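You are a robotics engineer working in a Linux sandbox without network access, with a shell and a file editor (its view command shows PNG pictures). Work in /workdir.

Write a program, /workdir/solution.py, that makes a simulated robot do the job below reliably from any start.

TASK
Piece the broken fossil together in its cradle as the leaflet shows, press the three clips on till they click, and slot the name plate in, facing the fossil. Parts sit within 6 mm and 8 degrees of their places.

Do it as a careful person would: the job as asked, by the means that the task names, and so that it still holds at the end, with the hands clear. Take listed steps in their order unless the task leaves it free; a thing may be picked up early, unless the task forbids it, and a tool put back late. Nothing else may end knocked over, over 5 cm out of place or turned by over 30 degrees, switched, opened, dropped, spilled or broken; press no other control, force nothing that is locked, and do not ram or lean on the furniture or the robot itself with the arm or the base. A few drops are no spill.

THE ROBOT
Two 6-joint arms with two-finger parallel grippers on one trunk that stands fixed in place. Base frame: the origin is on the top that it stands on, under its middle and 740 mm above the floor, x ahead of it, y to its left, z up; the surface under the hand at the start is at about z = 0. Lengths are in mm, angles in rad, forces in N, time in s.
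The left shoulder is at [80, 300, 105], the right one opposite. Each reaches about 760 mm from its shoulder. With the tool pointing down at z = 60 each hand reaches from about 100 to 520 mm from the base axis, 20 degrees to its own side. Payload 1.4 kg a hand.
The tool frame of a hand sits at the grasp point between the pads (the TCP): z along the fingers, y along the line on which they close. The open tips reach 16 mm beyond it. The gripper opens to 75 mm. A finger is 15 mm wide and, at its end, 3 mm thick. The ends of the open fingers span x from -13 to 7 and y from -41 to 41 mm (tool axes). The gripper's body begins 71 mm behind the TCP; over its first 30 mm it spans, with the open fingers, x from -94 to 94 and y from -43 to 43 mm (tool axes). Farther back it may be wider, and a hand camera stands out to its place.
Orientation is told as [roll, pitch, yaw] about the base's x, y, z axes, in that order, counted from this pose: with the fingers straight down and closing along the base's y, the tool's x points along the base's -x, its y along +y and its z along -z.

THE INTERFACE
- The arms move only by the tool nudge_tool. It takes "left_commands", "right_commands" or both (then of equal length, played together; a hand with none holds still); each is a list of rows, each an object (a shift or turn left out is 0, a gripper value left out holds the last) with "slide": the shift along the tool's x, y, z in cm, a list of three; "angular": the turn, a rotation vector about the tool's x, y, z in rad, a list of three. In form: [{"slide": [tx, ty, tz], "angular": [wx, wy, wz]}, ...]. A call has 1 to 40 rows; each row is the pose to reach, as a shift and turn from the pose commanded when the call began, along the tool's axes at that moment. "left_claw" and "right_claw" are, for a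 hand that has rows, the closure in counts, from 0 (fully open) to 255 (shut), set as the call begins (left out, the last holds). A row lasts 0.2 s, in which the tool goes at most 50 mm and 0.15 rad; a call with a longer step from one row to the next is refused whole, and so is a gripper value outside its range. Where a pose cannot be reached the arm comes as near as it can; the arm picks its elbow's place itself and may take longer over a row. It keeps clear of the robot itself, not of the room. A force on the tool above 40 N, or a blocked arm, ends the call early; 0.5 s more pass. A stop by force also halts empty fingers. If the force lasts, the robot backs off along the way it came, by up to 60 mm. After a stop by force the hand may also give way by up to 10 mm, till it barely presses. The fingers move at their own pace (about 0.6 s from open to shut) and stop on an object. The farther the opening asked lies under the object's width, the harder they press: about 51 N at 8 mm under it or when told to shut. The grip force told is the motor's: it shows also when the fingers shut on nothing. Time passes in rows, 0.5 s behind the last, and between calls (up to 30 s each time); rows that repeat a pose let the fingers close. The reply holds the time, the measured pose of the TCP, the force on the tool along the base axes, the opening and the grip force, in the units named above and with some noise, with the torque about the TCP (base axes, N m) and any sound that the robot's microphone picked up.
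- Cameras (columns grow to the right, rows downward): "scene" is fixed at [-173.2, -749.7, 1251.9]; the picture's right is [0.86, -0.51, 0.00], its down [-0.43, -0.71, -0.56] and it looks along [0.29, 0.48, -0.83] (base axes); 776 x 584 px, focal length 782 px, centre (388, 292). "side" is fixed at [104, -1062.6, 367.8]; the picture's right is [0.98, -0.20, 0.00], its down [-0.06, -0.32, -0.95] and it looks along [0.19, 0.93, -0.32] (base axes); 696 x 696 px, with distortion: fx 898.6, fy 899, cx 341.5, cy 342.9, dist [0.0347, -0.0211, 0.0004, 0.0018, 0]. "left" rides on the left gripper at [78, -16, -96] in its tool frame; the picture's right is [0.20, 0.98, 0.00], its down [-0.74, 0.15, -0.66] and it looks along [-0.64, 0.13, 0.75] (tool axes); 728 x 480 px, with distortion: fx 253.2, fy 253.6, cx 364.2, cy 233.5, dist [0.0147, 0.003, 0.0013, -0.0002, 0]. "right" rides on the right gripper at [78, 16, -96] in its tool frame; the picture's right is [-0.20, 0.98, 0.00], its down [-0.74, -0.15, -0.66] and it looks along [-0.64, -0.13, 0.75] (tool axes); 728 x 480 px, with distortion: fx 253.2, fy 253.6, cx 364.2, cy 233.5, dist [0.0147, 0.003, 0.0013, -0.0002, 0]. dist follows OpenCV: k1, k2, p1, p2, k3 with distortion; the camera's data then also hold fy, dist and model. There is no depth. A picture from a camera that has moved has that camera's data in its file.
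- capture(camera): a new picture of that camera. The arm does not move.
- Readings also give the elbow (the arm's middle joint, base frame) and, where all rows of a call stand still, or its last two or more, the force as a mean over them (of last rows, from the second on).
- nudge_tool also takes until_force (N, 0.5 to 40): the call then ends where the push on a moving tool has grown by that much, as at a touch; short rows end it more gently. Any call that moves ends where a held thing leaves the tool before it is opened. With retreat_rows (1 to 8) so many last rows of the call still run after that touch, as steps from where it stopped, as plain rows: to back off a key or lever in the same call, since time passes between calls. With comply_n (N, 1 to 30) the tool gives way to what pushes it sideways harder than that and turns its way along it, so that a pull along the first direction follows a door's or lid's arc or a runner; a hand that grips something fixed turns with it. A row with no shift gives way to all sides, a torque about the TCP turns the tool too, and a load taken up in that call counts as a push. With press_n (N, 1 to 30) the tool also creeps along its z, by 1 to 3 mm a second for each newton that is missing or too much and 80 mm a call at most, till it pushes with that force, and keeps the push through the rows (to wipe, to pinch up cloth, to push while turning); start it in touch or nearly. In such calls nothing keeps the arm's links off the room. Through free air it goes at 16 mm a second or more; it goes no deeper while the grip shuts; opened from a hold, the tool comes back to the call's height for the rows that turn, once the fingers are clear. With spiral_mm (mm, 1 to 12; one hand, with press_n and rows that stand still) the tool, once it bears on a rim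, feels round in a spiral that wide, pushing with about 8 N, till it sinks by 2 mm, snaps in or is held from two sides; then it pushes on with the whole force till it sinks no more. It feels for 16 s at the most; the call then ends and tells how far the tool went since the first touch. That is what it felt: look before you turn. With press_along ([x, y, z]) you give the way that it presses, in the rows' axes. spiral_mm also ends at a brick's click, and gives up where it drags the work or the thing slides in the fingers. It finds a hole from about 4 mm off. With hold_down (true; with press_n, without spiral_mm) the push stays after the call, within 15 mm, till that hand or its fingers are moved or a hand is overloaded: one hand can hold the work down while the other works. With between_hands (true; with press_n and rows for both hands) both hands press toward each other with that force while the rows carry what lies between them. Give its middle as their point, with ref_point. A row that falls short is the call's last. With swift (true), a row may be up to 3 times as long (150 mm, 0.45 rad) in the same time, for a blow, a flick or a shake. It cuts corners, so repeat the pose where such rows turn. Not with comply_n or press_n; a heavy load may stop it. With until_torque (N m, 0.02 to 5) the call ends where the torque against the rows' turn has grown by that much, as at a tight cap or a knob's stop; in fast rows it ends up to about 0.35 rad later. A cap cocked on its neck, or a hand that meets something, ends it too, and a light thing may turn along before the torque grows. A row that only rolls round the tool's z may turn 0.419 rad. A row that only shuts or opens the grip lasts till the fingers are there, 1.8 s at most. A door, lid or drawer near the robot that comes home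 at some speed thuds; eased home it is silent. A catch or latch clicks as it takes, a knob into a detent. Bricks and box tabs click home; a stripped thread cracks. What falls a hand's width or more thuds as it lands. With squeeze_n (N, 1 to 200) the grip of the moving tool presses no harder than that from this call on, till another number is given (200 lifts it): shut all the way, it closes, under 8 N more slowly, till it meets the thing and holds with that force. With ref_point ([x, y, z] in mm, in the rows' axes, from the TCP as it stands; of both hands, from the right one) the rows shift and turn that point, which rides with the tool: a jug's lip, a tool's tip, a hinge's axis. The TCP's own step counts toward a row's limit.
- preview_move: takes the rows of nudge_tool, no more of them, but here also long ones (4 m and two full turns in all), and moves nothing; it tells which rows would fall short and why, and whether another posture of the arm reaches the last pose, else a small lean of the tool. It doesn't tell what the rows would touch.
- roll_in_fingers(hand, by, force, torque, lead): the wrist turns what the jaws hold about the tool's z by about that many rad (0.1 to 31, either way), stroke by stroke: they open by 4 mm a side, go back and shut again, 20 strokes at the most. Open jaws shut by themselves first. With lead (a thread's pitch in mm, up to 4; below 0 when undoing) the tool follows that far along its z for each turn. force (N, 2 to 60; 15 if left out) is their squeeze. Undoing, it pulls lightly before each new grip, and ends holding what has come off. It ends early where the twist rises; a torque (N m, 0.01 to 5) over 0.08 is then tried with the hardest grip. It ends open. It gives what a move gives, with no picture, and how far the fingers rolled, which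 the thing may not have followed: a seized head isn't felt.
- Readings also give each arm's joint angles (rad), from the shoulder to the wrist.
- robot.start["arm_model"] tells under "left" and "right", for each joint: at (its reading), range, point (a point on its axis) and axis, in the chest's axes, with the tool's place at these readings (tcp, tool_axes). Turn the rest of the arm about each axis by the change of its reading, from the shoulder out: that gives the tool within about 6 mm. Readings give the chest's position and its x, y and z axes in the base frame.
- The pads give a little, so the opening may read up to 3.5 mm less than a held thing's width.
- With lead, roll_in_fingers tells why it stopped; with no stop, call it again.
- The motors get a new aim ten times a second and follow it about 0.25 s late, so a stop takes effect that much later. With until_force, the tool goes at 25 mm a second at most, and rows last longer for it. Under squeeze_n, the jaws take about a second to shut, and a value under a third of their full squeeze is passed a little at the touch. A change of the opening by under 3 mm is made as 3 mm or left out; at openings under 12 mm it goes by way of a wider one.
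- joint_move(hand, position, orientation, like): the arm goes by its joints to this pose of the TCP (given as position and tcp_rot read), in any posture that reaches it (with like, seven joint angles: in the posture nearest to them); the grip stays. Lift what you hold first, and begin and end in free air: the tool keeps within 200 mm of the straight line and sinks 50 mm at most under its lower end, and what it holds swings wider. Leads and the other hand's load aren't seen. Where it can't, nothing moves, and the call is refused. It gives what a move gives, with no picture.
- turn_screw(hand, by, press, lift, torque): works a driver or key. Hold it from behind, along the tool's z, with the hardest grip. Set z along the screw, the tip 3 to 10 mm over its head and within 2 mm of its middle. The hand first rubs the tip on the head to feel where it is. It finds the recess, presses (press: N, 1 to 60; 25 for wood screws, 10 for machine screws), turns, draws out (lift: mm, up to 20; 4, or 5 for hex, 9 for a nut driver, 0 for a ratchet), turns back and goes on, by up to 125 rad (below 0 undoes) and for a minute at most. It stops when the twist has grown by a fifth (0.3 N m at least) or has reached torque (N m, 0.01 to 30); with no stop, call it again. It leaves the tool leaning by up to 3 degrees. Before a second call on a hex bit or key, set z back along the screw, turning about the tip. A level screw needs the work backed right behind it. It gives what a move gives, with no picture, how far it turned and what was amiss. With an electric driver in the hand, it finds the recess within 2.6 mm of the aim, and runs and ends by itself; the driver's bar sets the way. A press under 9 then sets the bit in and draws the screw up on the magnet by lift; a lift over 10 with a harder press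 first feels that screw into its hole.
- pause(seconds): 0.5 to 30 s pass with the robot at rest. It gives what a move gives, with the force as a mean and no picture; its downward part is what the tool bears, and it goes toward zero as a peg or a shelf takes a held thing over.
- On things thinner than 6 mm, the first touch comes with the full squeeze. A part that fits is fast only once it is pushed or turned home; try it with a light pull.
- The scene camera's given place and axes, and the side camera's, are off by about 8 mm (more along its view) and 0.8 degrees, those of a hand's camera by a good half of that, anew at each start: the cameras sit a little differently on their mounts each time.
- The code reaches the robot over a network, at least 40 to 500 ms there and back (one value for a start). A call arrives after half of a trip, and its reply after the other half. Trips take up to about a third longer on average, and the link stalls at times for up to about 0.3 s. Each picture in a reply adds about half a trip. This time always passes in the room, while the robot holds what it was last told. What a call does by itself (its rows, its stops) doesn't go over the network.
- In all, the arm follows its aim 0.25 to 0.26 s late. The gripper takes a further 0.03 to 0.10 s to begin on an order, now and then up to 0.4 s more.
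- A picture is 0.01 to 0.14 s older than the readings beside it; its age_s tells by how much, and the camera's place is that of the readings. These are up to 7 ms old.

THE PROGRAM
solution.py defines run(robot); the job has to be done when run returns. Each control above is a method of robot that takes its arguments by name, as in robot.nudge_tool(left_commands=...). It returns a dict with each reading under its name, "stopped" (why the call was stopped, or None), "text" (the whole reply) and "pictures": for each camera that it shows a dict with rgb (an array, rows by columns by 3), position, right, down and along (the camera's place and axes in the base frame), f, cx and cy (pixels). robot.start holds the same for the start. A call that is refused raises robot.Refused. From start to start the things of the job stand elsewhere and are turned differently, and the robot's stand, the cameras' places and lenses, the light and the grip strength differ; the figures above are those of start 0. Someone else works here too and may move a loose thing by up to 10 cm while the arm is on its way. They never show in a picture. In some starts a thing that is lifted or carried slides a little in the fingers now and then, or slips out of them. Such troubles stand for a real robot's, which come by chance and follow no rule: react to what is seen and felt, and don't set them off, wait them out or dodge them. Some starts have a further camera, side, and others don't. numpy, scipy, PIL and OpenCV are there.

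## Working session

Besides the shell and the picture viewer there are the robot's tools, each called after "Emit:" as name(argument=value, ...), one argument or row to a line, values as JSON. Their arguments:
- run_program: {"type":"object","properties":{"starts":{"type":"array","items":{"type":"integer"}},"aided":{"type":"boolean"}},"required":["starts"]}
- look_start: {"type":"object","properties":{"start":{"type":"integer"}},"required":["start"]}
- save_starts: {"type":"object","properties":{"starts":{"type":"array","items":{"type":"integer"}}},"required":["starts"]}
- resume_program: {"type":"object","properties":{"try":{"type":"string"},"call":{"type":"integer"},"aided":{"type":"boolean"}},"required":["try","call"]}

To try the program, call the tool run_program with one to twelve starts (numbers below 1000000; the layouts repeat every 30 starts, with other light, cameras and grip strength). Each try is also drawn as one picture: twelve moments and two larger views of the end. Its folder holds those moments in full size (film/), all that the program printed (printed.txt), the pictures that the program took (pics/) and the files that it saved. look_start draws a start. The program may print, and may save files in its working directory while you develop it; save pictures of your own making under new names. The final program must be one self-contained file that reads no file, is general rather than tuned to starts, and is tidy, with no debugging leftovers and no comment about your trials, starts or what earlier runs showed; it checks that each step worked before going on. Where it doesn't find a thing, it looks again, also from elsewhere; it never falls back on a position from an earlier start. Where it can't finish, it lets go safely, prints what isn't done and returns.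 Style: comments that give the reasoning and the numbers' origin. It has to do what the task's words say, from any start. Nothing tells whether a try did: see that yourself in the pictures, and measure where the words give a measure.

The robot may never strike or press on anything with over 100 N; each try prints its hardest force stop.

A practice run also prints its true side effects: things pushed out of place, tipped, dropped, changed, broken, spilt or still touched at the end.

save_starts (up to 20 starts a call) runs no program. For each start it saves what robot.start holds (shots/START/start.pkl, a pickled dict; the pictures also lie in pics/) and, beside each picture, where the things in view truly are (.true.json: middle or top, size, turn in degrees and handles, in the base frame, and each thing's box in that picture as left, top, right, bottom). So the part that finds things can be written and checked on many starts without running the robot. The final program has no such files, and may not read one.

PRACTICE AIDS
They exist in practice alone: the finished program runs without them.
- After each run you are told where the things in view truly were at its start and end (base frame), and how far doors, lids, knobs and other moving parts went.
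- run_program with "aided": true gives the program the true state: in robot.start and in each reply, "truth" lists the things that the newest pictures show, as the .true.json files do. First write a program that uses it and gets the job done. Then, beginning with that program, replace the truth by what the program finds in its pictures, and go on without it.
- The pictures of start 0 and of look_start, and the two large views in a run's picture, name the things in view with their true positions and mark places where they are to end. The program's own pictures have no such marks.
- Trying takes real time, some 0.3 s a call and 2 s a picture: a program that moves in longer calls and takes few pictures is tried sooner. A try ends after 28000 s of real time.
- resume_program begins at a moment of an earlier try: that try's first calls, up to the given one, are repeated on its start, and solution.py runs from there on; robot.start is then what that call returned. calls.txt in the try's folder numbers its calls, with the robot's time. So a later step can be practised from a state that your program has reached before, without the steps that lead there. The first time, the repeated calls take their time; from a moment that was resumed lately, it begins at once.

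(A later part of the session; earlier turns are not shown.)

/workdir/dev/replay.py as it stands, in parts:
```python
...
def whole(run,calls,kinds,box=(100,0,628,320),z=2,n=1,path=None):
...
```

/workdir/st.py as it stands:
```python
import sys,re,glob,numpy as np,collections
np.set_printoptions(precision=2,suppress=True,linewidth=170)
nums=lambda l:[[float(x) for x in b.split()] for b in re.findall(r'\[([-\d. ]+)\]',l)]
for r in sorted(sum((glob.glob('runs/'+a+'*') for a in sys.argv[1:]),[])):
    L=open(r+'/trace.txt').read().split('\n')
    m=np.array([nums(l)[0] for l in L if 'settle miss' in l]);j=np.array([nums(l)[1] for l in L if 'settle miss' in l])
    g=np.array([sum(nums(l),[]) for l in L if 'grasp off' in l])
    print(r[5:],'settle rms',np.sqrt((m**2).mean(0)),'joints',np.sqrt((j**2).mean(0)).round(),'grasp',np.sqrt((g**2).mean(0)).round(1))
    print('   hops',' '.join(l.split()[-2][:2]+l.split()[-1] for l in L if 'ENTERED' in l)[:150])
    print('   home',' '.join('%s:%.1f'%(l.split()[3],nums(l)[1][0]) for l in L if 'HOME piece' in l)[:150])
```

Emit:
run_program(
  starts=[8,16,24,7,11,27],
  aided=true,
)

```text
start 8: the program ran to its end; ended at 979 s after 539 calls; force stops 0; side effects: none; picture: runs/016_start8/film.png
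truly, at the start (base frame, mm): fossil cradle middle [238.0, -143.0, 18.0], turned 167.0 degrees; fossil piece middle [135.0, 130.0, 16.0], turned -114.0 degrees; fossil piece middle [202.0, -382.0, 20.0], turned -105.0 degrees; fossil piece middle [329.0, 197.0, 20.0], turned -114.0 degrees; fossil piece middle [198.0, 112.0, 20.0], turned -98.0 degrees; fossil piece middle [354.0, -346.0, 20.0], turned 35.0 degrees; fossil piece middle [135.0, 242.0, 11.0], turned 12.0 degrees; fossil piece middle [324.0, 89.0, 20.0], turned 64.0 degrees; fossil piece middle [283.0, -374.0, 20.0], turned -61.0 degrees; fossil piece middle [211.0, 222.0, 20.0], turned 161.0 degrees; name plate middle [387.0, -473.0, 32.0], turned -85.0 degrees; bridge clip middle [210.0, -447.0, 15.0], turned -94.0 degrees; bridge clip middle [285.0, -553.0, 21.0], turned -13.0 degrees; bridge clip middle [311.0, -444.0, 15.0], turned -119.0 degrees; clip board middle [288.0, -430.0, 9.0], turned -85.0 degrees; shard board middle [280.0, 165.0, 6.0], turned -90.0 degrees
truly, at the end (base frame, mm): fossil cradle middle [238.0, -143.0, 18.0], turned 167.0 degrees; fossil piece middle [357.0, -161.0, 37.0], turned 167.0 degrees; fossil piece middle [328.0, -154.0, 37.0], turned 167.0 degrees; fossil piece middle [298.0, -149.0, 37.0], turned 167.0 degrees; fossil piece middle [265.0, -142.0, 37.0], turned 168.0 degrees; fossil piece middle [241.0, -135.0, 37.0], turned 168.0 degrees; fossil piece middle [208.0, -128.0, 37.0], turned 168.0 degrees; fossil piece middle [177.0, -121.0, 37.0], turned 168.0 degrees; fossil piece middle [150.0, -114.0, 37.0], turned 167.0 degrees; fossil piece middle [119.0, -108.0, 37.0], turned 167.0 degrees; name plate middle [232.0, -237.0, 2.0], turned 167.0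 degrees; bridge clip middle [331.0, -155.0, 42.0], turned -13.0 degrees; bridge clip middle [149.0, -114.0, 42.0], turned 168.0 degrees; bridge clip middle [240.0, -135.0, 42.0], turned -13.0 degrees; clip board middle [288.0, -430.0, 9.0], turned -85.0 degrees; shard board middle [280.0, 165.0, 6.0], turned -90.0 degrees
242 Trying again: out of reach.
520 Trying again: the name plate is not where it was.
526 Trying again: no grip fits the name plate as it was seen.
532 Trying again: no grip fits the name plate as it was seen.
538 Stopping: no arm can bring the name plate to its place.
539 Not done: name plate

start 16: the program ran to its end; ended at 691 s after 388 calls; force stops 0; side effects: none; picture: runs/016_start16/film.png
truly, at the start (base frame, mm): fossil cradle middle [301.0, 19.0, 18.0], turned 13.0 degrees; fossil piece middle [328.0, 207.0, 20.0], turned -79.0 degrees; fossil piece middle [263.0, -264.0, 20.0], turned 125.0 degrees; fossil piece middle [281.0, 269.0, 20.0], turned 114.0 degrees; fossil piece middle [263.0, 196.0, 20.0], turned 172.0 degrees; fossil piece middle [410.0, -301.0, 20.0], turned -77.0 degrees; fossil piece middle [234.0, 336.0, 20.0], turned -98.0 degrees; fossil piece middle [415.0, 180.0, 20.0], turned 87.0 degrees; fossil piece middle [326.0, -312.0, 20.0], turned -54.0 degrees; fossil piece middle [343.0, 280.0, 20.0], turned 41.0 degrees; name plate middle [415.0, -408.0, 32.0], turned -95.0 degrees; bridge clip middle [192.0, -400.0, 21.0], turned -158.0 degrees; bridge clip middle [284.0, -393.0, 25.0], turned 175.0 degrees; bridge clip middle [365.0, -400.0, 15.0], turned 20.0 degrees; shard board middle [328.0, 260.0, 6.0], turned -91.0 degrees; clip board middle [325.0, -350.0, 9.0], turned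 -95.0 degrees
truly, at the end (base frame, mm): fossil cradle middle [301.0, 19.0, 18.0], turned 13.0 degrees; fossil piece middle [186.0, -17.0, 37.0], turned 14.0 degrees; fossil piece middle [214.0, -10.0, 37.0], turned 13.0 degrees; fossil piece middle [244.0, -3.0, 37.0], turned 14.0 degrees; fossil piece middle [277.0, 5.0, 37.0], turned 13.0 degrees; fossil piece middle [303.0, 11.0, 37.0], turned 13.0 degrees; fossil piece middle [336.0, 18.0, 37.0], turned 13.0 degrees; fossil piece middle [367.0, 25.0, 37.0], turned 13.0 degrees; fossil piece middle [394.0, 32.0, 37.0], turned 13.0 degrees; fossil piece middle [423.0, 39.0, 37.0], turned 13.0 degrees; name plate middle [288.0, 72.0, 49.0], turned 13.0 degrees; bridge clip middle [303.0, 11.0, 42.0], turned 14.0 degrees; bridge clip middle [393.0, 33.0, 42.0], turned 14.0 degrees; bridge clip middle [213.0, -11.0, 42.0], turned -167.0 degrees; clip board middle [324.0, -350.0, 9.0], turned -95.0 degrees; shard board middle [328.0, 260.0, 6.0], turned -91.0 degrees
388 The fossil is mounted.

start 24: the program ran to its end; ended at 1755 s after 896 calls; force stops 0; side effects: none; picture: runs/016_start24/film.png
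truly, at the start (base frame, mm): fossil cradle middle [305.0, -125.0, 18.0], turned -53.0 degrees; fossil piece middle [325.0, 109.0, 20.0], turned -9.0 degrees; fossil piece middle [482.0, -560.0, 11.0], turned 147.0 degrees; fossil piece middle [358.0, 266.0, 20.0], turned -179.0 degrees; fossil piece middle [217.0, 143.0, 20.0], turned 83.0 degrees; fossil piece middle [411.0, -378.0, 20.0], turned -72.0 degrees; fossil piece middle [401.0, 193.0, 20.0], turned 64.0 degrees; fossil piece middle [397.0, 109.0, 20.0], turned 140.0 degrees; fossil piece middle [288.0, -423.0, 20.0], turned -169.0 degrees; fossil piece middle [319.0, 168.0, 20.0], turned -75.0 degrees; name plate middle [425.0, -485.0, 32.0], turned -90.0 degrees; bridge clip middle [345.0, -587.0, 6.0], turned -68.0 degrees; bridge clip middle [228.0, -349.0, 21.0], turned 107.0 degrees; bridge clip middle [343.0, -416.0, 15.0], turned 2.0 degrees; clip board middle [330.0, -435.0, 9.0], turned -90.0 degrees; shard board middle [321.0, 177.0, 6.0], turned -85.0 degrees
truly, at the end (base frame, mm): fossil cradle middle [305.0, -125.0, 18.0], turned -53.0 degrees; fossil piece middle [227.0, -34.0, 37.0], turned -52.0 degrees; fossil piece middle [244.0, -58.0, 37.0], turned -53.0 degrees; fossil piece middle [265.0, -83.0, 37.0], turned -53.0 degrees; fossil piece middle [286.0, -110.0, 37.0], turned -53.0 degrees; fossil piece middle [299.0, -132.0, 37.0], turned -53.0 degrees; fossil piece middle [321.0, -157.0, 37.0], turned -53.0 degrees; fossil piece middle [338.0, -183.0, 37.0], turned -53.0 degrees; fossil piece middle [356.0, -204.0, 37.0], turned -53.0 degrees; fossil piece middle [374.0, -228.0, 37.0], turned -53.0 degrees; name plate middle [368.0, -57.0, 2.0], turned -52.0 degrees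; bridge clip middle [299.0, -130.0, 42.0], turned -52.0 degrees; bridge clip middle [355.0, -204.0, 42.0], turned -53.0 degrees; bridge clip middle [243.0, -56.0, 42.0], turned 127.0 degrees; clip board middle [329.0, -435.0, 9.0], turned -90.0 degrees; shard board middle [321.0, 177.0, 6.0], turned -85.0 degrees
286 Trying again: the piece 8 from the wide end does not go in.
322 Trying again: the piece 8 from the wide end does not go in.
358 Trying again: the piece 8 from the wide end does not go in.
436 Trying again: something is in the piece 8 from the wide end's way.
443 Trying again: something is in the piece 8 from the wide end's way.
450 Trying again: something is in the piece 8 from the wide end's way.
475 Trying again: something is in the piece 8 from the wide end's way.
482 Trying again: something is in the piece 8 from the wide end's way.
489 Trying again: the piece 8 from the wide end does not show between the fingers.
649 Trying again: the clip 2 does not go in.
685 Trying again: the clip 2 does not go in.
721 Trying again: the clip 2 does not go in.
744 Trying again: out of reach.
751 Trying again: something is in the clip 2's way.
877 Trying again: the name plate is not where it was.
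883 Trying again: no grip fits the name plate as it was seen.
889 Trying again: no grip fits the name plate as it was seen.
895 Stopping: no arm can bring the name plate to its place.
896 Not done: name plate

start 7: the program ran to its end; ended at 923 s after 451 calls; force stops 0; side effects: none; picture: runs/016_start7/film.png
truly, at the start (base frame, mm): fossil cradle middle [385.0, -128.0, 18.0], turned -96.0 degrees; fossil piece middle [275.0, 252.0, 20.0], turned -94.0 degrees; fossil piece middle [234.0, -357.0, 20.0], turned 60.0 degrees; fossil piece middle [437.0, 246.0, 20.0], turned 0.0 degrees; fossil piece middle [258.0, 117.0, 20.0], turned 20.0 degrees; fossil piece middle [412.0, -371.0, 20.0], turned -69.0 degrees; fossil piece middle [222.0, 270.0, 20.0], turned -178.0 degrees; fossil piece middle [411.0, 133.0, 20.0], turned 73.0 degrees; fossil piece middle [330.0, -375.0, 20.0], turned -63.0 degrees; fossil piece middle [343.0, 220.0, 20.0], turned -20.0 degrees; name plate middle [432.0, -476.0, 32.0], turned -87.0 degrees; bridge clip middle [230.0, -515.0, 21.0], turned -55.0 degrees; bridge clip middle [354.0, -434.0, 15.0], turned 86.0 degrees; bridge clip middle [391.0, -520.0, 21.0], turned -159.0 degrees; shard board middle [321.0, 188.0, 6.0], turned -98.0 degrees; clip board middle [335.0, -432.0, 9.0], turned -87.0 degrees
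truly, at the end (base frame, mm): fossil cradle middle [415.0, -133.0, 18.0], turned -99.0 degrees; fossil piece middle [426.0, -15.0, 37.0], turned -100.0 degrees; fossil piece middle [422.0, -43.0, 37.0], turned -100.0 degrees; fossil piece middle [418.0, -72.0, 37.0], turned -100.0 degrees; fossil piece middle [412.0, -105.0, 37.0], turned -100.0 degrees; fossil piece middle [407.0, -132.0, 37.0], turned -99.0 degrees; fossil piece middle [403.0, -166.0, 37.0], turned -99.0 degrees; fossil piece middle [396.0, -196.0, 37.0], turned -99.0 degrees; fossil piece middle [393.0, -223.0, 37.0], turned -99.0 degrees; fossil piece middle [387.0, -254.0, 37.0], turned -99.0 degrees; name plate middle [470.0, -141.0, 49.0], turned -99.0 degrees; bridge clip middle [392.0, -223.0, 42.0], turned 81.0 degrees; bridge clip middle [422.0, -40.0, 42.0], turned 81.0 degrees; bridge clip middle [407.0, -132.0, 42.0], turned -99.0 degrees; clip board middle [334.0, -432.0, 9.0], turned -87.0 degrees; shard board middle [321.0, 188.0, 6.0], turned -98.0 degrees
158 Trying again: the arm fell short.
270 Trying again: the piece 8 from the wide end slipped out.
311 Trying again: something is in the piece 9 from the wide end's way.
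451 The fossil is mounted.

start 11: the program ran to its end; ended at 1122 s after 582 calls; force stops 0; side effects: none; picture: runs/016_start11/film.png
truly, at the start (base frame, mm): fossil cradle middle [288.0, -50.0, 18.0], turned 30.0 degrees; fossil piece middle [398.0, 151.0, 11.0], turned -173.0 degrees; fossil piece middle [263.0, -248.0, 20.0], turned 27.0 degrees; fossil piece middle [326.0, 243.0, 20.0], turned -110.0 degrees; fossil piece middle [262.0, 172.0, 20.0], turned -63.0 degrees; fossil piece middle [416.0, -270.0, 20.0], turned -71.0 degrees; fossil piece middle [245.0, 240.0, 20.0], turned -49.0 degrees; fossil piece middle [402.0, 226.0, 20.0], turned -79.0 degrees; fossil piece middle [334.0, -248.0, 20.0], turned -148.0 degrees; fossil piece middle [256.0, 341.0, 20.0], turned -133.0 degrees; name plate middle [431.0, -377.0, 32.0], turned -89.0 degrees; bridge clip middle [215.0, -402.0, 21.0], turned 54.0 degrees; bridge clip middle [188.0, -245.0, 12.0], turned 155.0 degrees; bridge clip middle [363.0, -356.0, 15.0], turned 98.0 degrees; clip board middle [335.0, -328.0, 9.0], turned -89.0 degrees; shard board middle [316.0, 270.0, 6.0], turned -85.0 degrees
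truly, at the end (base frame, mm): fossil cradle middle [288.0, -50.0, 18.0], turned 30.0 degrees; fossil piece middle [189.0, -117.0, 37.0], turned 30.0 degrees; fossil piece middle [213.0, -104.0, 37.0], turned 30.0 degrees; fossil piece middle [238.0, -88.0, 37.0], turned 30.0 degrees; fossil piece middle [268.0, -70.0, 37.0], turned 29.0 degrees; fossil piece middle [292.0, -57.0, 37.0], turned 30.0 degrees; fossil piece middle [321.0, -40.0, 37.0], turned 30.0 degrees; fossil piece middle [349.0, -25.0, 37.0], turned 30.0 degrees; fossil piece middle [372.0, -11.0, 37.0], turned 30.0 degrees; fossil piece middle [399.0, 6.0, 37.0], turned 30.0 degrees; name plate middle [260.0, -3.0, 49.0], turned 30.0 degrees; bridge clip middle [292.0, -57.0, 42.0], turned -150.0 degrees; bridge clip middle [373.0, -10.0, 42.0], turned -150.0 degrees; bridge clip middle [212.0, -104.0, 42.0], turned 30.0 degrees; shard board middle [316.0, 270.0, 6.0], turned -85.0 degrees; clip board middle [337.0, -327.0, 9.0], turned -90.0 degrees
240 Trying again: no room for the fingers at the piece 9 from the wide end.
296 Trying again: the fingers do not close on the piece 2 from the wide end's width.
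297 Trying again: stopped in row 3 (left hand): the held thing left the tool; the commanded pose is now the measured one.
449 Trying again: the name plate is not where it was.
495 Trying again: the name plate does not go in.
531 Trying again: the name plate does not go in.
538 Trying again: something is in the name plate's way.
582 The fossil is mounted.

start 27: the program ran to its end; ended at 888 s after 470 calls; force stops 0; side effects: none; picture: runs/016_start27/film.png
truly, at the start (base frame, mm): fossil cradle middle [338.0, -185.0, 18.0], turned -90.0 degrees; fossil piece middle [330.0, 29.0, 20.0], turned -5.0 degrees; fossil piece middle [393.0, -543.0, 20.0], turned 78.0 degrees; fossil piece middle [472.0, 246.0, 11.0], turned 70.0 degrees; fossil piece middle [248.0, 62.0, 20.0], turned -98.0 degrees; fossil piece middle [246.0, -453.0, 20.0], turned 5.0 degrees; fossil piece middle [281.0, 195.0, 20.0], turned -137.0 degrees; fossil piece middle [420.0, 50.0, 20.0], turned 76.0 degrees; fossil piece middle [318.0, -566.0, 20.0], turned -105.0 degrees; fossil piece middle [433.0, 163.0, 21.0], turned -151.0 degrees; name plate middle [425.0, -535.0, 32.0], turned -90.0 degrees; bridge clip middle [453.0, -365.0, 16.0], turned -91.0 degrees; bridge clip middle [360.0, -490.0, 15.0], turned 101.0 degrees; bridge clip middle [195.0, -591.0, 6.0], turned -149.0 degrees; clip board middle [330.0, -485.0, 9.0], turned -90.0 degrees; shard board middle [330.0, 115.0, 6.0], turned -90.0 degrees
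truly, at the end (base frame, mm): fossil cradle middle [338.0, -185.0, 18.0], turned -90.0 degrees; fossil piece middle [330.0, -66.0, 37.0], turned -90.0 degrees; fossil piece middle [330.0, -94.0, 37.0], turned -90.0 degrees; fossil piece middle [330.0, -124.0, 37.0], turned -90.0 degrees; fossil piece middle [331.0, -158.0, 37.0], turned -90.0 degrees; fossil piece middle [329.0, -185.0, 37.0], turned -90.0 degrees; fossil piece middle [330.0, -219.0, 37.0], turned -90.0 degrees; fossil piece middle [329.0, -251.0, 37.0], turned -90.0 degrees; fossil piece middle [331.0, -278.0, 37.0], turned -90.0 degrees; fossil piece middle [330.0, -309.0, 37.0], turned -90.0 degrees; name plate middle [432.0, -178.0, 2.0], turned -90.0 degrees; bridge clip middle [330.0, -185.0, 42.0], turned -90.0 degrees; bridge clip middle [330.0, -278.0, 42.0], turned -90.0 degrees; bridge clip middle [330.0, -92.0, 42.0], turned 90.0 degrees; clip board middle [328.0, -485.0, 9.0], turned -90.0 degrees; shard board middle [330.0, 115.0, 6.0], turned -90.0 degrees
297 Trying again: the clip 1 is not under the fingers.
300 Trying again: the clip 1 is not where it was.
457 Trying again: no grip fits the name plate as it was seen.
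463 Trying again: no grip fits the name plate as it was seen.
469 Stopping: no arm can bring the name plate to its place.
470 Not done: name plate
```

```bash
cd /workdir && W=200 ./tr 016_start27 420 470 | grep -v "settle miss" | cut -c1-190 | head -70; python st.py 016
```

```text
421     see name pla True 0.69 0.70 L278 [0.7 0.3 0.2][-0.8 0.2 -0.2] inhand [0.7 0.3 0.2][-0.8 0.2 -0.2]
421   OFFSET [0.3 0.3 0.4][1.3 0.4 48.9]
423     see name pla True 0.47 0.71 L286 [2.8 5.0 -1.2][-4.4 1.8 -1.4] inhand [2.8 5.0 -1.2][-4.3 1.8 -1.4]
423   OFFSET [3.0 5.0 -1.1][-4.6 2.9 20.4]
425     see name pla True 0.59 0.72 L324 [2.2 1.5 -0.8][-1.7 1.5 -0.6] inhand [2.2 1.5 -0.8][-1.7 1.5 -0.6]
425   OFFSET [2.2 1.3 -0.7][-2.1 1.8 11.9]
426     hop [1.2 0.6 -0.1][-1.4 2.7 9.8] F [1.9 -1.0 5.6]
427     hop [1.0 0.6 -0.1][-0.8 0.6 9.8] F [1.6 0.0 4.9]
428     see name pla True 0.61 0.64 L329 [0.8 0.4 -0.0][-0.2 0.5 -0.7] inhand [0.8 0.4 -0.0][-0.2 0.5 -0.7]
428   OFFSET [1.9 1.0 -0.1][-0.9 0.8 10.2]
429     hop [0.7 0.4 -0.1][0.0 0.8 10.5] F [3.5 0.1 6.0]
430     hop [0.7 0.4 -0.1][0.0 -0.3 10.2] F [2.6 -0.3 7.5]
431     hop [1.0 0.5 -0.1][0.6 -0.5 10.0] F [1.2 -0.7 5.8]
432     hop [0.9 0.5 -0.0][-1.9 1.5 9.7] F [2.8 -0.9 6.4]
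433     see name pla True 0.67 0.67 L321 [0.3 -0.0 -0.0][-0.1 0.1 -0.1] inhand [0.3 -0.0 -0.0][-0.1 0.1 -0.1]
433   OFFSET [1.3 0.5 -0.1][-1.6 1.6 10.7]
434     hop [1.4 0.8 -0.2][-0.2 -0.3 10.6] F [2.4 0.7 5.1]
435     hop [1.0 0.8 -0.1][0.2 1.0 10.3] F [0.7 -0.3 5.9]
436     hop [0.8 0.7 -0.1][-0.9 -1.4 10.2] F [1.9 -0.1 5.8]
437     hop [1.2 1.1 -0.2][0.4 -1.0 10.0] F [1.0 -0.2 6.0]
438     see name pla True 0.44 0.57 L323 [1.9 -0.4 0.1][2.1 1.6 -1.2] inhand [1.9 -0.4 0.1][2.1 1.6 -1.2]
438   OFFSET [3.3 0.7 -0.0][1.3 0.6 9.3]
439     hop [1.0 0.4 0.1][-0.0 1.1 9.1] F [1.2 -1.7 6.1]
440     hop [-0.3 0.2 0.1][0.8 -6.0 0.8] F [-0.1 -0.4 -0.5]
441     see name pla True 0.56 0.65 L203 [-0.6 3.7 -1.2][-5.8 -0.5 1.7] inhand [-0.6 3.7 -1.2][-5.8 -0.5 1.7]
441   OFFSET [-0.7 3.8 -1.2][-4.5 -5.4 2.6]
441   ENTERED plate 12
442     press [0.0 -3.0 -2.0] miss [-3.6 -5.2 3.7] [0.6 -0.3 0.3] F [-0.5 1.6 3.4] spare 0.15
443     press [-0.0 3.0 -2.0] miss [-4.0 9.4 2.7] [0.6 2.3 -0.3] F [1.8 -0.5 2.9] spare 0.20
444     press [-0.0 -0.0 -3.0] miss [-3.8 6.3 2.6] [0.6 1.9 -0.1] F [-1.8 0.1 4.4] spare 0.18
447 ==== INSPECT 1
449     see name pla False 0.09 0.43 L239  
451     see name pla False 0.12 0.22 L248  
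451 FIND name plate
451 SEARCH AT [380 -174 10]
457     see name pla True 0.99 L147 [-0.4 -0.1 0.3][-0.1 0.3 0.1] 
457     see name pla True 0.95 L224 [-3.1 0.3 -0.5][1.4 -0.8 1.2] 
457     see name pla True 0.99 L129 [-0.2 -0.1 0.1][-0.5 0.4 -0.5] 
457   FALLEN cpu 7
457   FOUND [424 -174 4] up [0.01 -1.00 -0.02] x [0.00 -1.00 0.01]
457   HOME name plate False [-91.0 -0.3 -0.6][-7.4 15.7 -21.7]
457 STEP None
457 PRINT Trying again: no grip fits the name plate as it was seen.
457 FIND name plate
457 SEARCH AT [424 -174 10]
463     see name pla True 0.99 L305 [1.7 0.3 -0.4][1.6 0.6 1.9] 
463     see name pla True 0.98 L302 [1.2 -0.4 0.9][-0.8 0.3 -0.9] 
463     see name pla True 0.97 L313 [-1.7 -0.1 -0.3][-0.9 1.0 -0.8] 
463   FALLEN cpu 7
463   FOUND [425 -174 4] up [0.00 -1.00 -0.04] x [0.01 -1.00 0.00]
463   HOME name plate False [-92.5 -0.1 -0.1][-7.4 16.1 -20.9]
463 STEP None
463 PRINT Trying again: no grip fits the name plate as it was seen.
463 FIND name plate
463 SEARCH AT [425 -174 10]
469     see name pla True 0.99 L304 [1.6 -0.5 1.6][-1.6 0.7 0.9] 
469     see name pla True 0.99 L302 [1.1 0.3 -0.9][0.1 0.4 0.3] 
469     see name pla True 0.96 L312 [-1.6 0.1 -0.2][1.3 0.7 -0.6] 
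469   FALLEN cpu 7
469   FOUND [424 -175 4] up [0.00 -1.00 -0.05] x [0.00 -1.00 0.00]
469   HOME name plate False [-92.6 0.1 -0.0][-6.5 16.0 -20.9]
469 STEP None
469 PRINT Stopping: no arm can bring the name plate to its place.
470 PRINT Not done: name plate
470 END piece 1 from the wide end True [-0.1 0.1 0.1][0.5 -0.1 1.2]
470 END piece 2 from the wide end True [-5.6 -0.7 -0.1][1.6 -1.0 0.8]
470 END piece 3 from the wide end True [0.6 -0.0 -0.1][0.1 -0.3 1.0]
470 END piece 4 from the wide end True [-1.0 0.4 0.1][2.0 -0.4 1.1]
470 END piece 5 from the wide end True [-1.2 1.4 0.1][3.3 -0.8 1.8]
470 END piece 6 from the wide end True [-2.9 0.2 0.3][2.6 -0.5 1.6]
016_start11 settle rms [0.54 0.59 1.49] joints [2. 4. 4. 4. 3. 3.] grasp [0.1 0.2 0.2 0.4 0.4 0.5]
   hops pi1 pi1 pi1 pi2 pi1 pi1 pi1 pi1 pi1 pi1 pi1 cl1 cl1 cl1 pl7
   home 1:44.7 1:0.1 2:-155.0 2:-175.0 2:1.9 3:175.8 3:2.8 4:77.3 4:2.2 5:1.7 5:3.0 6:121.0 6:2.0 7:242.0 7:1.8 8:-27.1 8:1.4 9:322.3 9:321.0 9:355.7 9:1.3 1:
016_start16 settle rms [0.73 0.66 1.03] joints [2. 3. 5. 4. 3. 3.] grasp [0.1 0.2 0.1 0.7 0.6 0.6]
   hops pi1 pi2 pi1 pi2 pi1 pi2 pi1 pi1 pi1 cl1 cl1 cl1 pl8
   home 1:-20.7 1:0.9 2:-144.1 2:0.6 3:85.5 3:1.7 4:-23.0 4:3.2 5:35.0 5:4.2 6:38.0 6:1.8 7:99.9 7:1.9 8:-9.1 8:-18.2 8:1.7 9:193.2 9:0.3 1:0.9 2:2.0 3:2.5 4:
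016_start24 settle rms [1.13 1.75 3.26] joints [ 2.  7. 10.  7.  3.  3.] grasp [0.2 0.2 0.1 1.1 0.7 1.7]
   hops pi1 pi2 pi2 pi1 pi1 pi1 pi1 pi1 pi1 pi1 pi1 cl1 cl1 cl1 pl23
   home 1:-347.1 1:1.0 2:132.5 2:0.7 3:-190.9 3:-132.4 3:1.1 4:-225.0 4:2.5 5:268.5 5:2.6 6:-232.7 6:2.7 7:-216.7 7:-192.7 7:1.3 8:548.2 8:-125.7 8:3.3 9:-52.
016_start27 settle rms [0.75 0.66 1.21] joints [2. 3. 5. 4. 3. 2.] grasp [0.1 0.1 0.1 0.7 0.7 0.9]
   hops pi1 pi2 pi3 pi1 pi2 pi1 pi1 pi1 pi1 pi1 cl1 cl1 cl1 pl12
   home 1:-470.8 1:-0.4 2:290.3 2:1.2 3:-295.8 3:1.9 4:-414.1 4:1.6 5:269.1 5:2.1 6:-217.9 6:2.1 7:-370.6 7:3.1 7:5.2 8:451.9 8:3.0 9:-90.3 9:1.6 1:0.3 2:1.2 
016_start7 settle rms [0.97 0.86 2.38] joints [2. 5. 8. 7. 4. 4.] grasp [0.2 0.2 0.1 0.9 0.8 1.1]
   hops pi2 pi1 pi1 pi1 pi1 pi1 pi1 pi1 pi1 cl1 cl1 cl3 pl8
   home 1:-464.8 1:-260.1 1:1.1 2:160.3 2:2.2 3:-322.8 3:-197.7 3:1.0 4:-396.5 4:-270.2 4:2.2 5:237.8 5:2.9 6:-188.3 6:2.2 7:-315.1 7:1.5 8:343.9 8:327.6 8:4.
016_start8 settle rms [0.73 0.79 1.16] joints [3. 4. 6. 4. 3. 4.] grasp [0.2 0.1 0.1 0.6 0.5 0.7]
   hops pi2 pi1 pi1 pi2 pi1 pi1 pi1 pi1 pi1 pi1 pi1 pi1 cl1 cl2 cl1 pl12
   home 1:-15.0 1:-0.5 2:-189.6 2:1.5 3:-93.9 3:1.1 4:156.3 4:2.5 5:-158.7 5:2.4 6:128.9 6:1.7 7:50.9 7:3.2 7:2.1 8:75.9 8:2.3 9:281.6 9:279.4 9:229.2 9:1.0 1
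```

```bash
cd /workdir && cat cr.py; W=200 ./tr 016_start8 495 522 | grep -v "settle miss" | head -40
```

```text
import sys,cv2,numpy as np
from dev.load import load
# cr.py run box zoom from to [max]
run=sys.argv[1];x0,y0,x1,y1=map(int,sys.argv[2].split(','));z=float(sys.argv[3]);ims=[]
st,log=load('runs/'+run);a,b=int(sys.argv[4]),int(sys.argv[5])
for i,(n,kw,r) in enumerate(log,1):
    if a<=i<=b and n=='capture':
        f=list(r['pictures'].values())[0]['file']
        im=cv2.resize(cv2.imread(f)[y0:y1,x0:x1],None,fx=z,fy=z,interpolation=cv2.INTER_CUBIC);cv2.putText(im,'%d %s'%(i,kw['camera']),(4,14),0,.5,(255,255,255),1);ims.append(im)
ims=ims[:int(sys.argv[6]) if len(sys.argv)>6 else 6]
n=max(1,1300//ims[0].shape[1]);n=min(n,len(ims));ims+=[ims[0]*0]*(-len(ims)%n)
cv2.imwrite('v/a.png',np.vstack([np.hstack(ims[i:i+n]) for i in range(0,len(ims),n)]))
495     hop [-0.6 0.7 0.1][-1.4 -0.4 4.7] F [-1.3 -1.0 5.8]
496     see name pla True 0.55 0.68 L278 [0.8 -3.1 0.5][2.0 1.2 3.5] inhand [0.8 -3.1 0.5][2.0 1.2 3.5]
496   OFFSET [0.1 -2.3 0.5][0.3 0.8 8.6]
497     hop [-0.0 0.3 0.0][-1.0 -0.2 9.7] F [-3.4 -3.1 11.0]
498     hop [-0.2 0.5 -0.0][-0.8 1.4 9.6] F [-3.2 -2.4 10.8]
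499     hop [-0.0 0.5 -0.0][-1.3 0.7 9.5] F [-2.0 -2.3 11.3]
500     see name pla True 0.60 0.63 L299 [0.5 -1.2 0.2][0.7 0.5 0.1] inhand [0.5 -1.2 0.2][0.7 0.5 0.1]
500   OFFSET [0.3 -0.6 0.2][-0.5 0.9 10.1]
501     hop [-0.1 0.4 0.1][-0.4 -1.4 10.4] F [-2.3 -1.7 10.0]
502     hop [0.2 0.7 -0.0][0.0 2.1 10.6] F [-3.6 -1.3 11.7]
503     hop [-0.2 0.7 0.1][-1.1 -1.4 10.2] F [-2.2 -3.0 9.6]
504     hop [-0.0 0.6 -0.1][1.2 -0.6 10.4] F [-2.2 -1.4 10.4]
505     see name pla True 0.59 0.71 L326 [2.0 1.8 -0.4][-1.3 1.5 -0.7] inhand [2.0 1.8 -0.4][-1.3 1.5 -0.7]
505   OFFSET [1.9 2.5 -0.5][-0.2 1.0 10.0]
506     hop [-0.1 0.9 -0.1][-0.6 1.0 8.3] F [-1.6 -2.3 8.5]
507     hop [-0.3 0.5 -0.1][-0.8 -5.0 0.7] F [0.1 -1.9 1.6]
508     see name pla True 0.40 0.54 L273 [2.7 0.2 0.0][1.0 2.7 -0.1] inhand [2.7 0.2 0.0][1.0 2.6 -0.1]
508   OFFSET [2.4 0.6 -0.2][0.2 -1.8 -0.3]
508   ENTERED plate 12
509     press [-2.9 0.7 -2.0] miss [-4.2 3.6 -1.4] [0.3 -1.7 0.4] F [0.9 -0.3 2.5] spare 0.05
510     press [2.9 -0.7 -2.0] miss [6.6 -2.7 3.3] [-0.3 2.3 -0.1] F [0.5 0.4 0.3] spare 0.03
511     press [-0.0 -0.0 -3.0] miss [-0.2 -0.5 -1.8] [0.1 -0.4 0.2] F [-0.2 -0.4 1.3] spare 0.05
514 ==== INSPECT 1
516     see name pla None 0.41 0.26 L222  
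518     see name pla True 0.25 0.56 L307 [1.1 -0.4 -0.2][-2.0 -5.2 1.0] 
518   HOME name plate False [0.7 -0.5 -0.3][-2.5 -5.2 -0.3]
518   HOME name plate False [0.7 -0.5 -0.3][-2.5 -5.2 -0.3]
518 STEP ('home', 'right', '1.2', '[0.00 0.00 -1.00]', '[0.0 0.0 43.0]', '[213 -199 26]', 'tilt 0', 'daring', 0)
518 PICK name plate
520     see name pla False 0.39 L211  
520 PRINT Trying again: the name plate is not where it was.
520 FIND name plate
520 SEARCH AT [217 -194 10]
```

```bash
cd /workdir && W=200 ./tr 016_start27 408 421 | grep -v "settle miss" | cut -c1-170; OMP_NUM_THREADS=1 python - <<'EOF'
from dev.replay import *
whole('runs/016_start27',[421,423,425,441],['plate','cradle'],box=(290,90,450,300),z=4,n=2)
EOF
```

```text
409 ==== INSTALL name plate t=732
409   HOME name plate False [0.1 0.1 0.0][349.4 32.5 -17.6]
409 STEP ('home', 'right', '0.8', '[0.00 0.00 -1.00]', '[0.0 0.0 43.0]', '[386 -182 26]', 'tilt 0', 'daring', 0)
409 PICK name plate
412     see name pla True 0.53 L289 [-1.2 0.3 -0.2][0.0 -0.8 -0.1] 
414     see name pla True 0.57 0.59 L308 [0.2 -0.1 0.5][-0.0 0.1 -0.3] 
416   grasp off [0.1 0.2 0.0][0.4 -0.7 2.1] width 3.1 of 3.8
418     see name pla True 0.49 0.49 L298 [-0.2 -0.0 -0.3][-0.3 -0.5 0.2] inhand [-0.2 -0.0 -0.3][-0.3 -0.5 0.2]
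418 STEP ('home', 'right', '0.4', '[-0.00 0.00 -1.00]', '[-0.2 0.3 41.9]', '[386 -182 26]', 'tilt 0', 'daring', 0)
418 INSERT name plate
421     see name pla True 0.69 0.70 L278 [0.7 0.3 0.2][-0.8 0.2 -0.2] inhand [0.7 0.3 0.2][-0.8 0.2 -0.2]
421   OFFSET [0.3 0.3 0.4][1.3 0.4 48.9]
```

View /workdir/v/a.png

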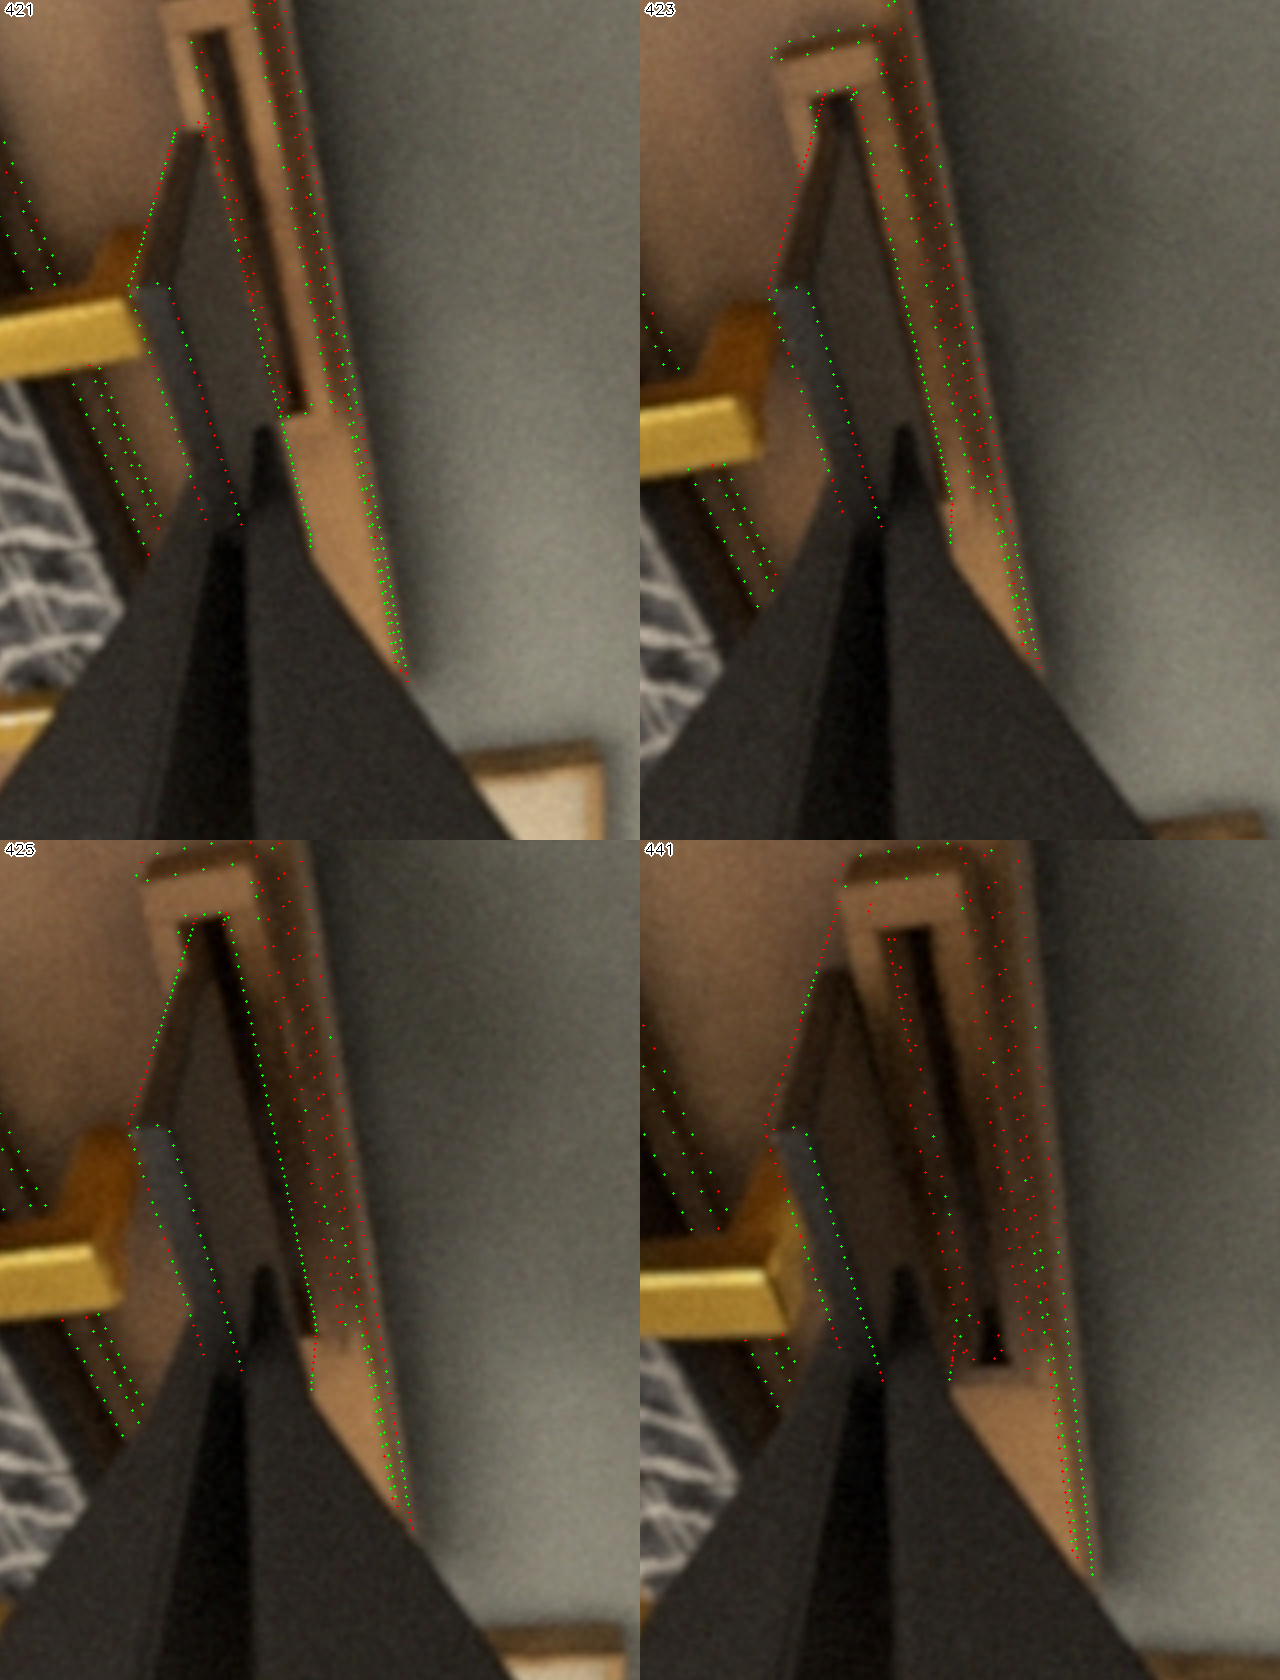

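```bash
cd /workdir && W=150 ./tr 016_start24 225 292 | grep -v -E "settle miss| hop " | cut -c1-150 | head -60;  W=150 ./tr 016_start24 605 652 | grep -v -E "settle miss| hop " | head -30
```

```text
225   grasp off [-0.0 0.2 0.2][-0.7 -0.0 0.1] width 30.0 of 29.8
227     see piece 7  True 0.68 0.68 L643 [-0.9 -0.1 -0.1][0.3 -0.1 0.3] inhand [-0.9 -0.1 -0.1][0.3 -0.1 0.3]
227 STEP ('home', 'left', '0.4', '[0.14 0.02 -0.99]', '[-0.4 -0.3 24.0]', '[259 -74 26]', 'tilt 0', 'daring', 0)
227 INSERT piece 7 from the wide end
230     see piece 7  True 0.64 0.64 L602 [-0.0 -0.0 -0.1][-0.0 -0.0 -0.0] inhand [-0.0 -0.0 -0.1][-0.0 -0.0 -0.0]
230     see piece 6  None 0.67 L66  
230   OFFSET [0.3 -0.5 0.4][1.2 2.1 45.9]
232     see piece 7  True 0.63 0.63 L612 [-0.1 0.0 -0.0][-0.0 -0.0 0.0] inhand [-0.1 0.0 -0.0][-0.0 -0.0 0.0]
232     see piece 6  None 0.00 L8  
232   OFFSET [0.1 0.2 -0.1][-0.3 -1.5 26.9]
234     see piece 7  True 0.53 0.53 L623 [-0.1 0.3 0.0][-0.2 -0.0 -0.0] inhand [-0.1 0.3 0.0][-0.2 -0.0 -0.0]
234     see piece 6  True 0.48 0.48 L200 [0.3 -0.1 0.2][-0.6 0.3 0.9] 
234   OFFSET [-0.2 0.5 0.0][-0.1 1.2 6.0]
236     see piece 7  True 0.65 0.65 L640 [-0.1 -0.2 -0.0][0.2 -0.0 0.1] inhand [-0.1 -0.2 -0.0][0.2 -0.0 0.1]
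236     see piece 6  True 0.67 0.68 L290 [0.5 -0.2 0.1][0.3 0.0 -0.4] 
236   OFFSET [-0.1 -0.3 -0.0][-0.6 -0.0 0.5]
236   ENTERED piece 1
237     slide [2.1 0.3 0.7]
238     slide [2.1 0.7 0.6]
238     laid [0.2 -0.3 0.1][2.1 0.7 0.6]
242     see piece 7  True 0.67 0.67 L645 [0.0 0.9 0.7][-0.4 0.9 -0.0] 
242   HOME piece 7 from the wide end True [0.2 0.5 0.6][1.3 0.2 0.7]
242 ==== INSTALL piece 8 from the wide end t=446
242   HOME piece 8 from the wide end False [-0.0 -0.0 -159.8][548.2 -114.3 -26.2]
242 STEP ('home', 'right', '1.3', '[-0.30 0.00 -0.96]', '[5.5 0.0 24.6]', '[240 -50 26]', 'tilt 0', 'daring', 0)
242 PICK piece 8 from the wide end
245     see board None 0.90 L157  
245     see piece 8  True 0.76 L454 [1.0 0.1 -0.3][2.6 2.3 -0.8] 
247     see board None 0.85 L304  
247     see piece 8  True 0.69 0.69 L527 [0.3 0.3 -0.1][0.2 -1.9 -0.3] 
249   grasp off [0.1 0.4 0.1][3.4 -0.4 5.5] width 27.3 of 26.9
251     see piece 8  True 0.67 0.67 L440 [-0.3 -2.5 -0.5][0.2 0.3 0.4] inhand [-0.3 -2.5 -0.5][0.2 0.3 0.4]
251 STEP ('home', 'right', '0.4', '[-0.33 0.00 -0.94]', '[7.7 -0.3 18.0]', '[240 -50 26]', 'tilt 0', 'daring', 0)
251 INSERT piece 8 from the wide end
253     see piece 8  True 0.68 0.70 L442 [-0.0 0.1 -0.0][0.0 -0.0 -0.1] inhand [-0.0 0.1 -0.0][0.0 -0.0 -0.1]
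253     see piece 7  True 0.77 0.77 L731 [-0.4 0.7 0.1][-0.9 -0.3 0.8] 
253   OFFSET [-0.3 -0.4 -0.4][1.7 2.5 46.2]
255     see piece 8  True 0.69 0.70 L447 [-0.0 0.7 0.0][-0.0 -0.0 -0.1] inhand [-0.0 0.7 0.0][-0.0 -0.0 -0.1]
255     see piece 7  True 0.74 0.74 L824 [0.3 -0.1 -0.1][0.1 0.2 -0.2] 
255   OFFSET [-0.2 0.3 0.2][-1.7 -0.4 25.2]
257     see piece 8  True 0.63 0.63 L389 [-0.0 0.3 -0.0][-0.2 -0.0 0.1] inhand [-0.0 0.3 -0.0][-0.2 -0.0 0.1]
257     see piece 7  True 0.73 0.76 L733 [0.3 0.0 -0.0][-0.1 -0.1 0.0] 
257   OFFSET [-0.0 0.2 -0.2][-3.1 -0.7 9.2]
260     see piece 8  True 0.61 0.62 L357 [-0.0 0.2 0.0][-0.0 -0.0 -0.0] inhand [-0.0 0.2 0.0][-0.0 -0.0 -0.0]
260     see piece 7  True 0.72 0.72 L733 [0.1 -0.0 -0.1][0.1 0.1 -0.3] 
260   OFFSET [0.2 0.5 -0.3][-2.7 0.7 4.1]
265     see piece 8  True 0.62 0.62 L361 [0.0 0.1 0.0][-0.0 -0.0 -0.0] inhand [0.0 0.1 0.0][-0.0 -0.0 -0.0]
265     see piece 7  True 0.71 0.73 L692 [-0.1 -0.0 0.1][-0.0 -0.2 -0.0] 
265   OFFSET [0.4 0.3 0.2][-3.5 1.1 3.9]
270     see piece 8  True 0.65 0.65 L379 [0.0 0.2 0.0][0.0 0.0 -0.0] inhand [0.0 0.2 0.0][0.0 0.0 -0.0]
270     see piece 7  True 0.75 0.78 L693 [0.2 -0.0 -0.0][0.1 0.0 -0.3] 
270   OFFSET [-0.0 0.2 0.2][-1.5 -1.8 5.5]
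275     see piece 8  True 0.66 0.67 L366 [0.0 0.1 0.0][-0.1 0.0 0.0] inhand [0.0 0.1 0.0][-0.1 0.0 0.0]
275     see piece 7  True 0.73 0.72 L702 [-0.0 -0.0 0.0][0.0 -0.1 -0.1] 
275   OFFSET [0.4 0.4 0.2][-4.2 1.1 4.0]
280     see piece 8  True 0.62 0.61 L382 [0.0 0.0 0.0][0.0 0.0 -0.0] inhand [0.0 0.0 0.0][0.0 0.0 -0.0]
280     see piece 7  True 0.77 0.78 L695 [0.1 -0.0 -0.0][0.1 0.0 -0.2] 
280   OFFSET [0.3 0.1 0.1][-1.4 -1.2 5.3]
285     see piece 8  True 0.63 0.66 L382 [0.1 0.2 0.0][-0.1 0.0 0.1] inhand [0.1 0.2 0.0][-0.1 0.0 0.1]
285     see piece 7  True 0.75 0.74 L695 [-0.0 -0.0 0.0][0.0 -0.1 -0.1] 
606     see clip 2 True 0.78 0.84 L320 [0.1 0.3 0.6][-1.0 -0.3 -0.1] inhand [0.1 0.2 0.4][-0.4 0.2 0.1]
608     see clip 2 True 0.76 0.86 L419 [1.4 3.5 0.3][-1.9 -0.3 -0.7] inhand [1.4 3.5 0.3][-1.8 -0.3 -0.5]
610   grasp off [0.5 0.0 -0.2][-0.0 -1.1 0.6] width 10.3 of 10.1
613     see clip 2 True 0.65 0.63 L358 [-2.0 1.1 -0.1][-0.5 -0.6 0.2] inhand [-2.0 1.1 -0.1][-0.5 -0.6 0.2]
613 STEP ('home', 'left', '0.7', '[0.02 -0.22 -0.98]', '[-0.3 2.9 40.9]', '[298 -123 26]', 'tilt 0', 'daring', 0)
613 INSERT clip 2
616     see clip 2 True 0.58 0.83 L353 [-1.5 0.2 0.7][-0.1 0.4 -0.8] inhand [-1.5 0.2 0.7][-0.1 0.4 -0.8]
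616   OFFSET [-1.9 -3.5 0.4][0.2 -1.0 50.2]
618     see clip 2 True 0.61 0.60 L342 [1.4 0.4 0.0][-0.2 -0.4 0.7] inhand [1.4 0.4 0.0][-0.2 -0.4 0.7]
618   OFFSET [1.4 0.2 0.0][0.5 -0.1 19.0]
620     see clip 2 True 0.66 0.68 L333 [0.4 -0.1 0.0][0.1 -0.0 0.3] inhand [0.4 -0.1 0.0][0.1 -0.0 0.3]
620   OFFSET [0.4 0.0 0.2][-0.2 0.7 8.0]
623     see clip 2 True 0.61 0.66 L331 [-0.0 -0.1 0.0][0.1 -0.1 0.3] inhand [-0.0 -0.1 0.0][0.1 -0.1 0.3]
623   OFFSET [0.1 -0.3 0.0][-0.5 0.2 4.0]
628     see clip 2 True 0.63 0.66 L329 [0.2 -0.1 0.0][0.0 -0.0 0.1] inhand [0.2 -0.1 0.0][0.0 -0.0 0.1]
628   OFFSET [0.2 -0.1 0.0][-0.5 0.1 4.2]
633     see clip 2 True 0.60 0.67 L335 [0.1 0.0 0.0][0.0 0.1 0.1] inhand [0.1 0.0 0.0][0.0 0.1 0.1]
633   OFFSET [0.1 0.4 0.1][-0.3 0.2 4.4]
638     see clip 2 True 0.60 0.67 L334 [-0.0 -0.0 0.0][0.0 -0.1 0.1] inhand [-0.0 -0.0 0.0][0.0 -0.1 0.1]
638   OFFSET [0.1 -0.3 0.0][-0.3 0.0 4.4]
643     see clip 2 True 0.56 0.65 L334 [-0.4 0.0 0.6][-0.1 -0.5 2.7] inhand [-0.4 0.0 0.6][-0.1 -0.5 2.7]
643   OFFSET [-0.4 -0.6 0.5][3.0 -0.3 9.5]
648     see clip 2 True 0.65 0.65 L341 [0.2 0.1 0.1][-0.1 0.2 0.5] inhand [0.2 0.1 0.1][-0.1 0.2 0.5]
648   OFFSET [-0.3 -0.8 -0.1][-0.7 -0.2 8.3]
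649 PRINT Trying again: the clip 2 does not go in.
649 STEP ('home', 'left', '2.7', '[0.02 -0.22 -0.97]', '[-0.2 3.5 36.8]', '[298 -123 26]', 'tilt 0', 'daring', 0)
649 INSERT clip 2
652     see clip 2 True 0.53 0.63 L355 [-1.9 0.4 -0.4][-0.1 -0.8 -1.8] inhand [-1.9 0.4 -0.4][-0.1 -0.8 -1.8]
652   OFFSET [-2.3 -2.2 -0.5][0.5 -1.2 48.7]
```

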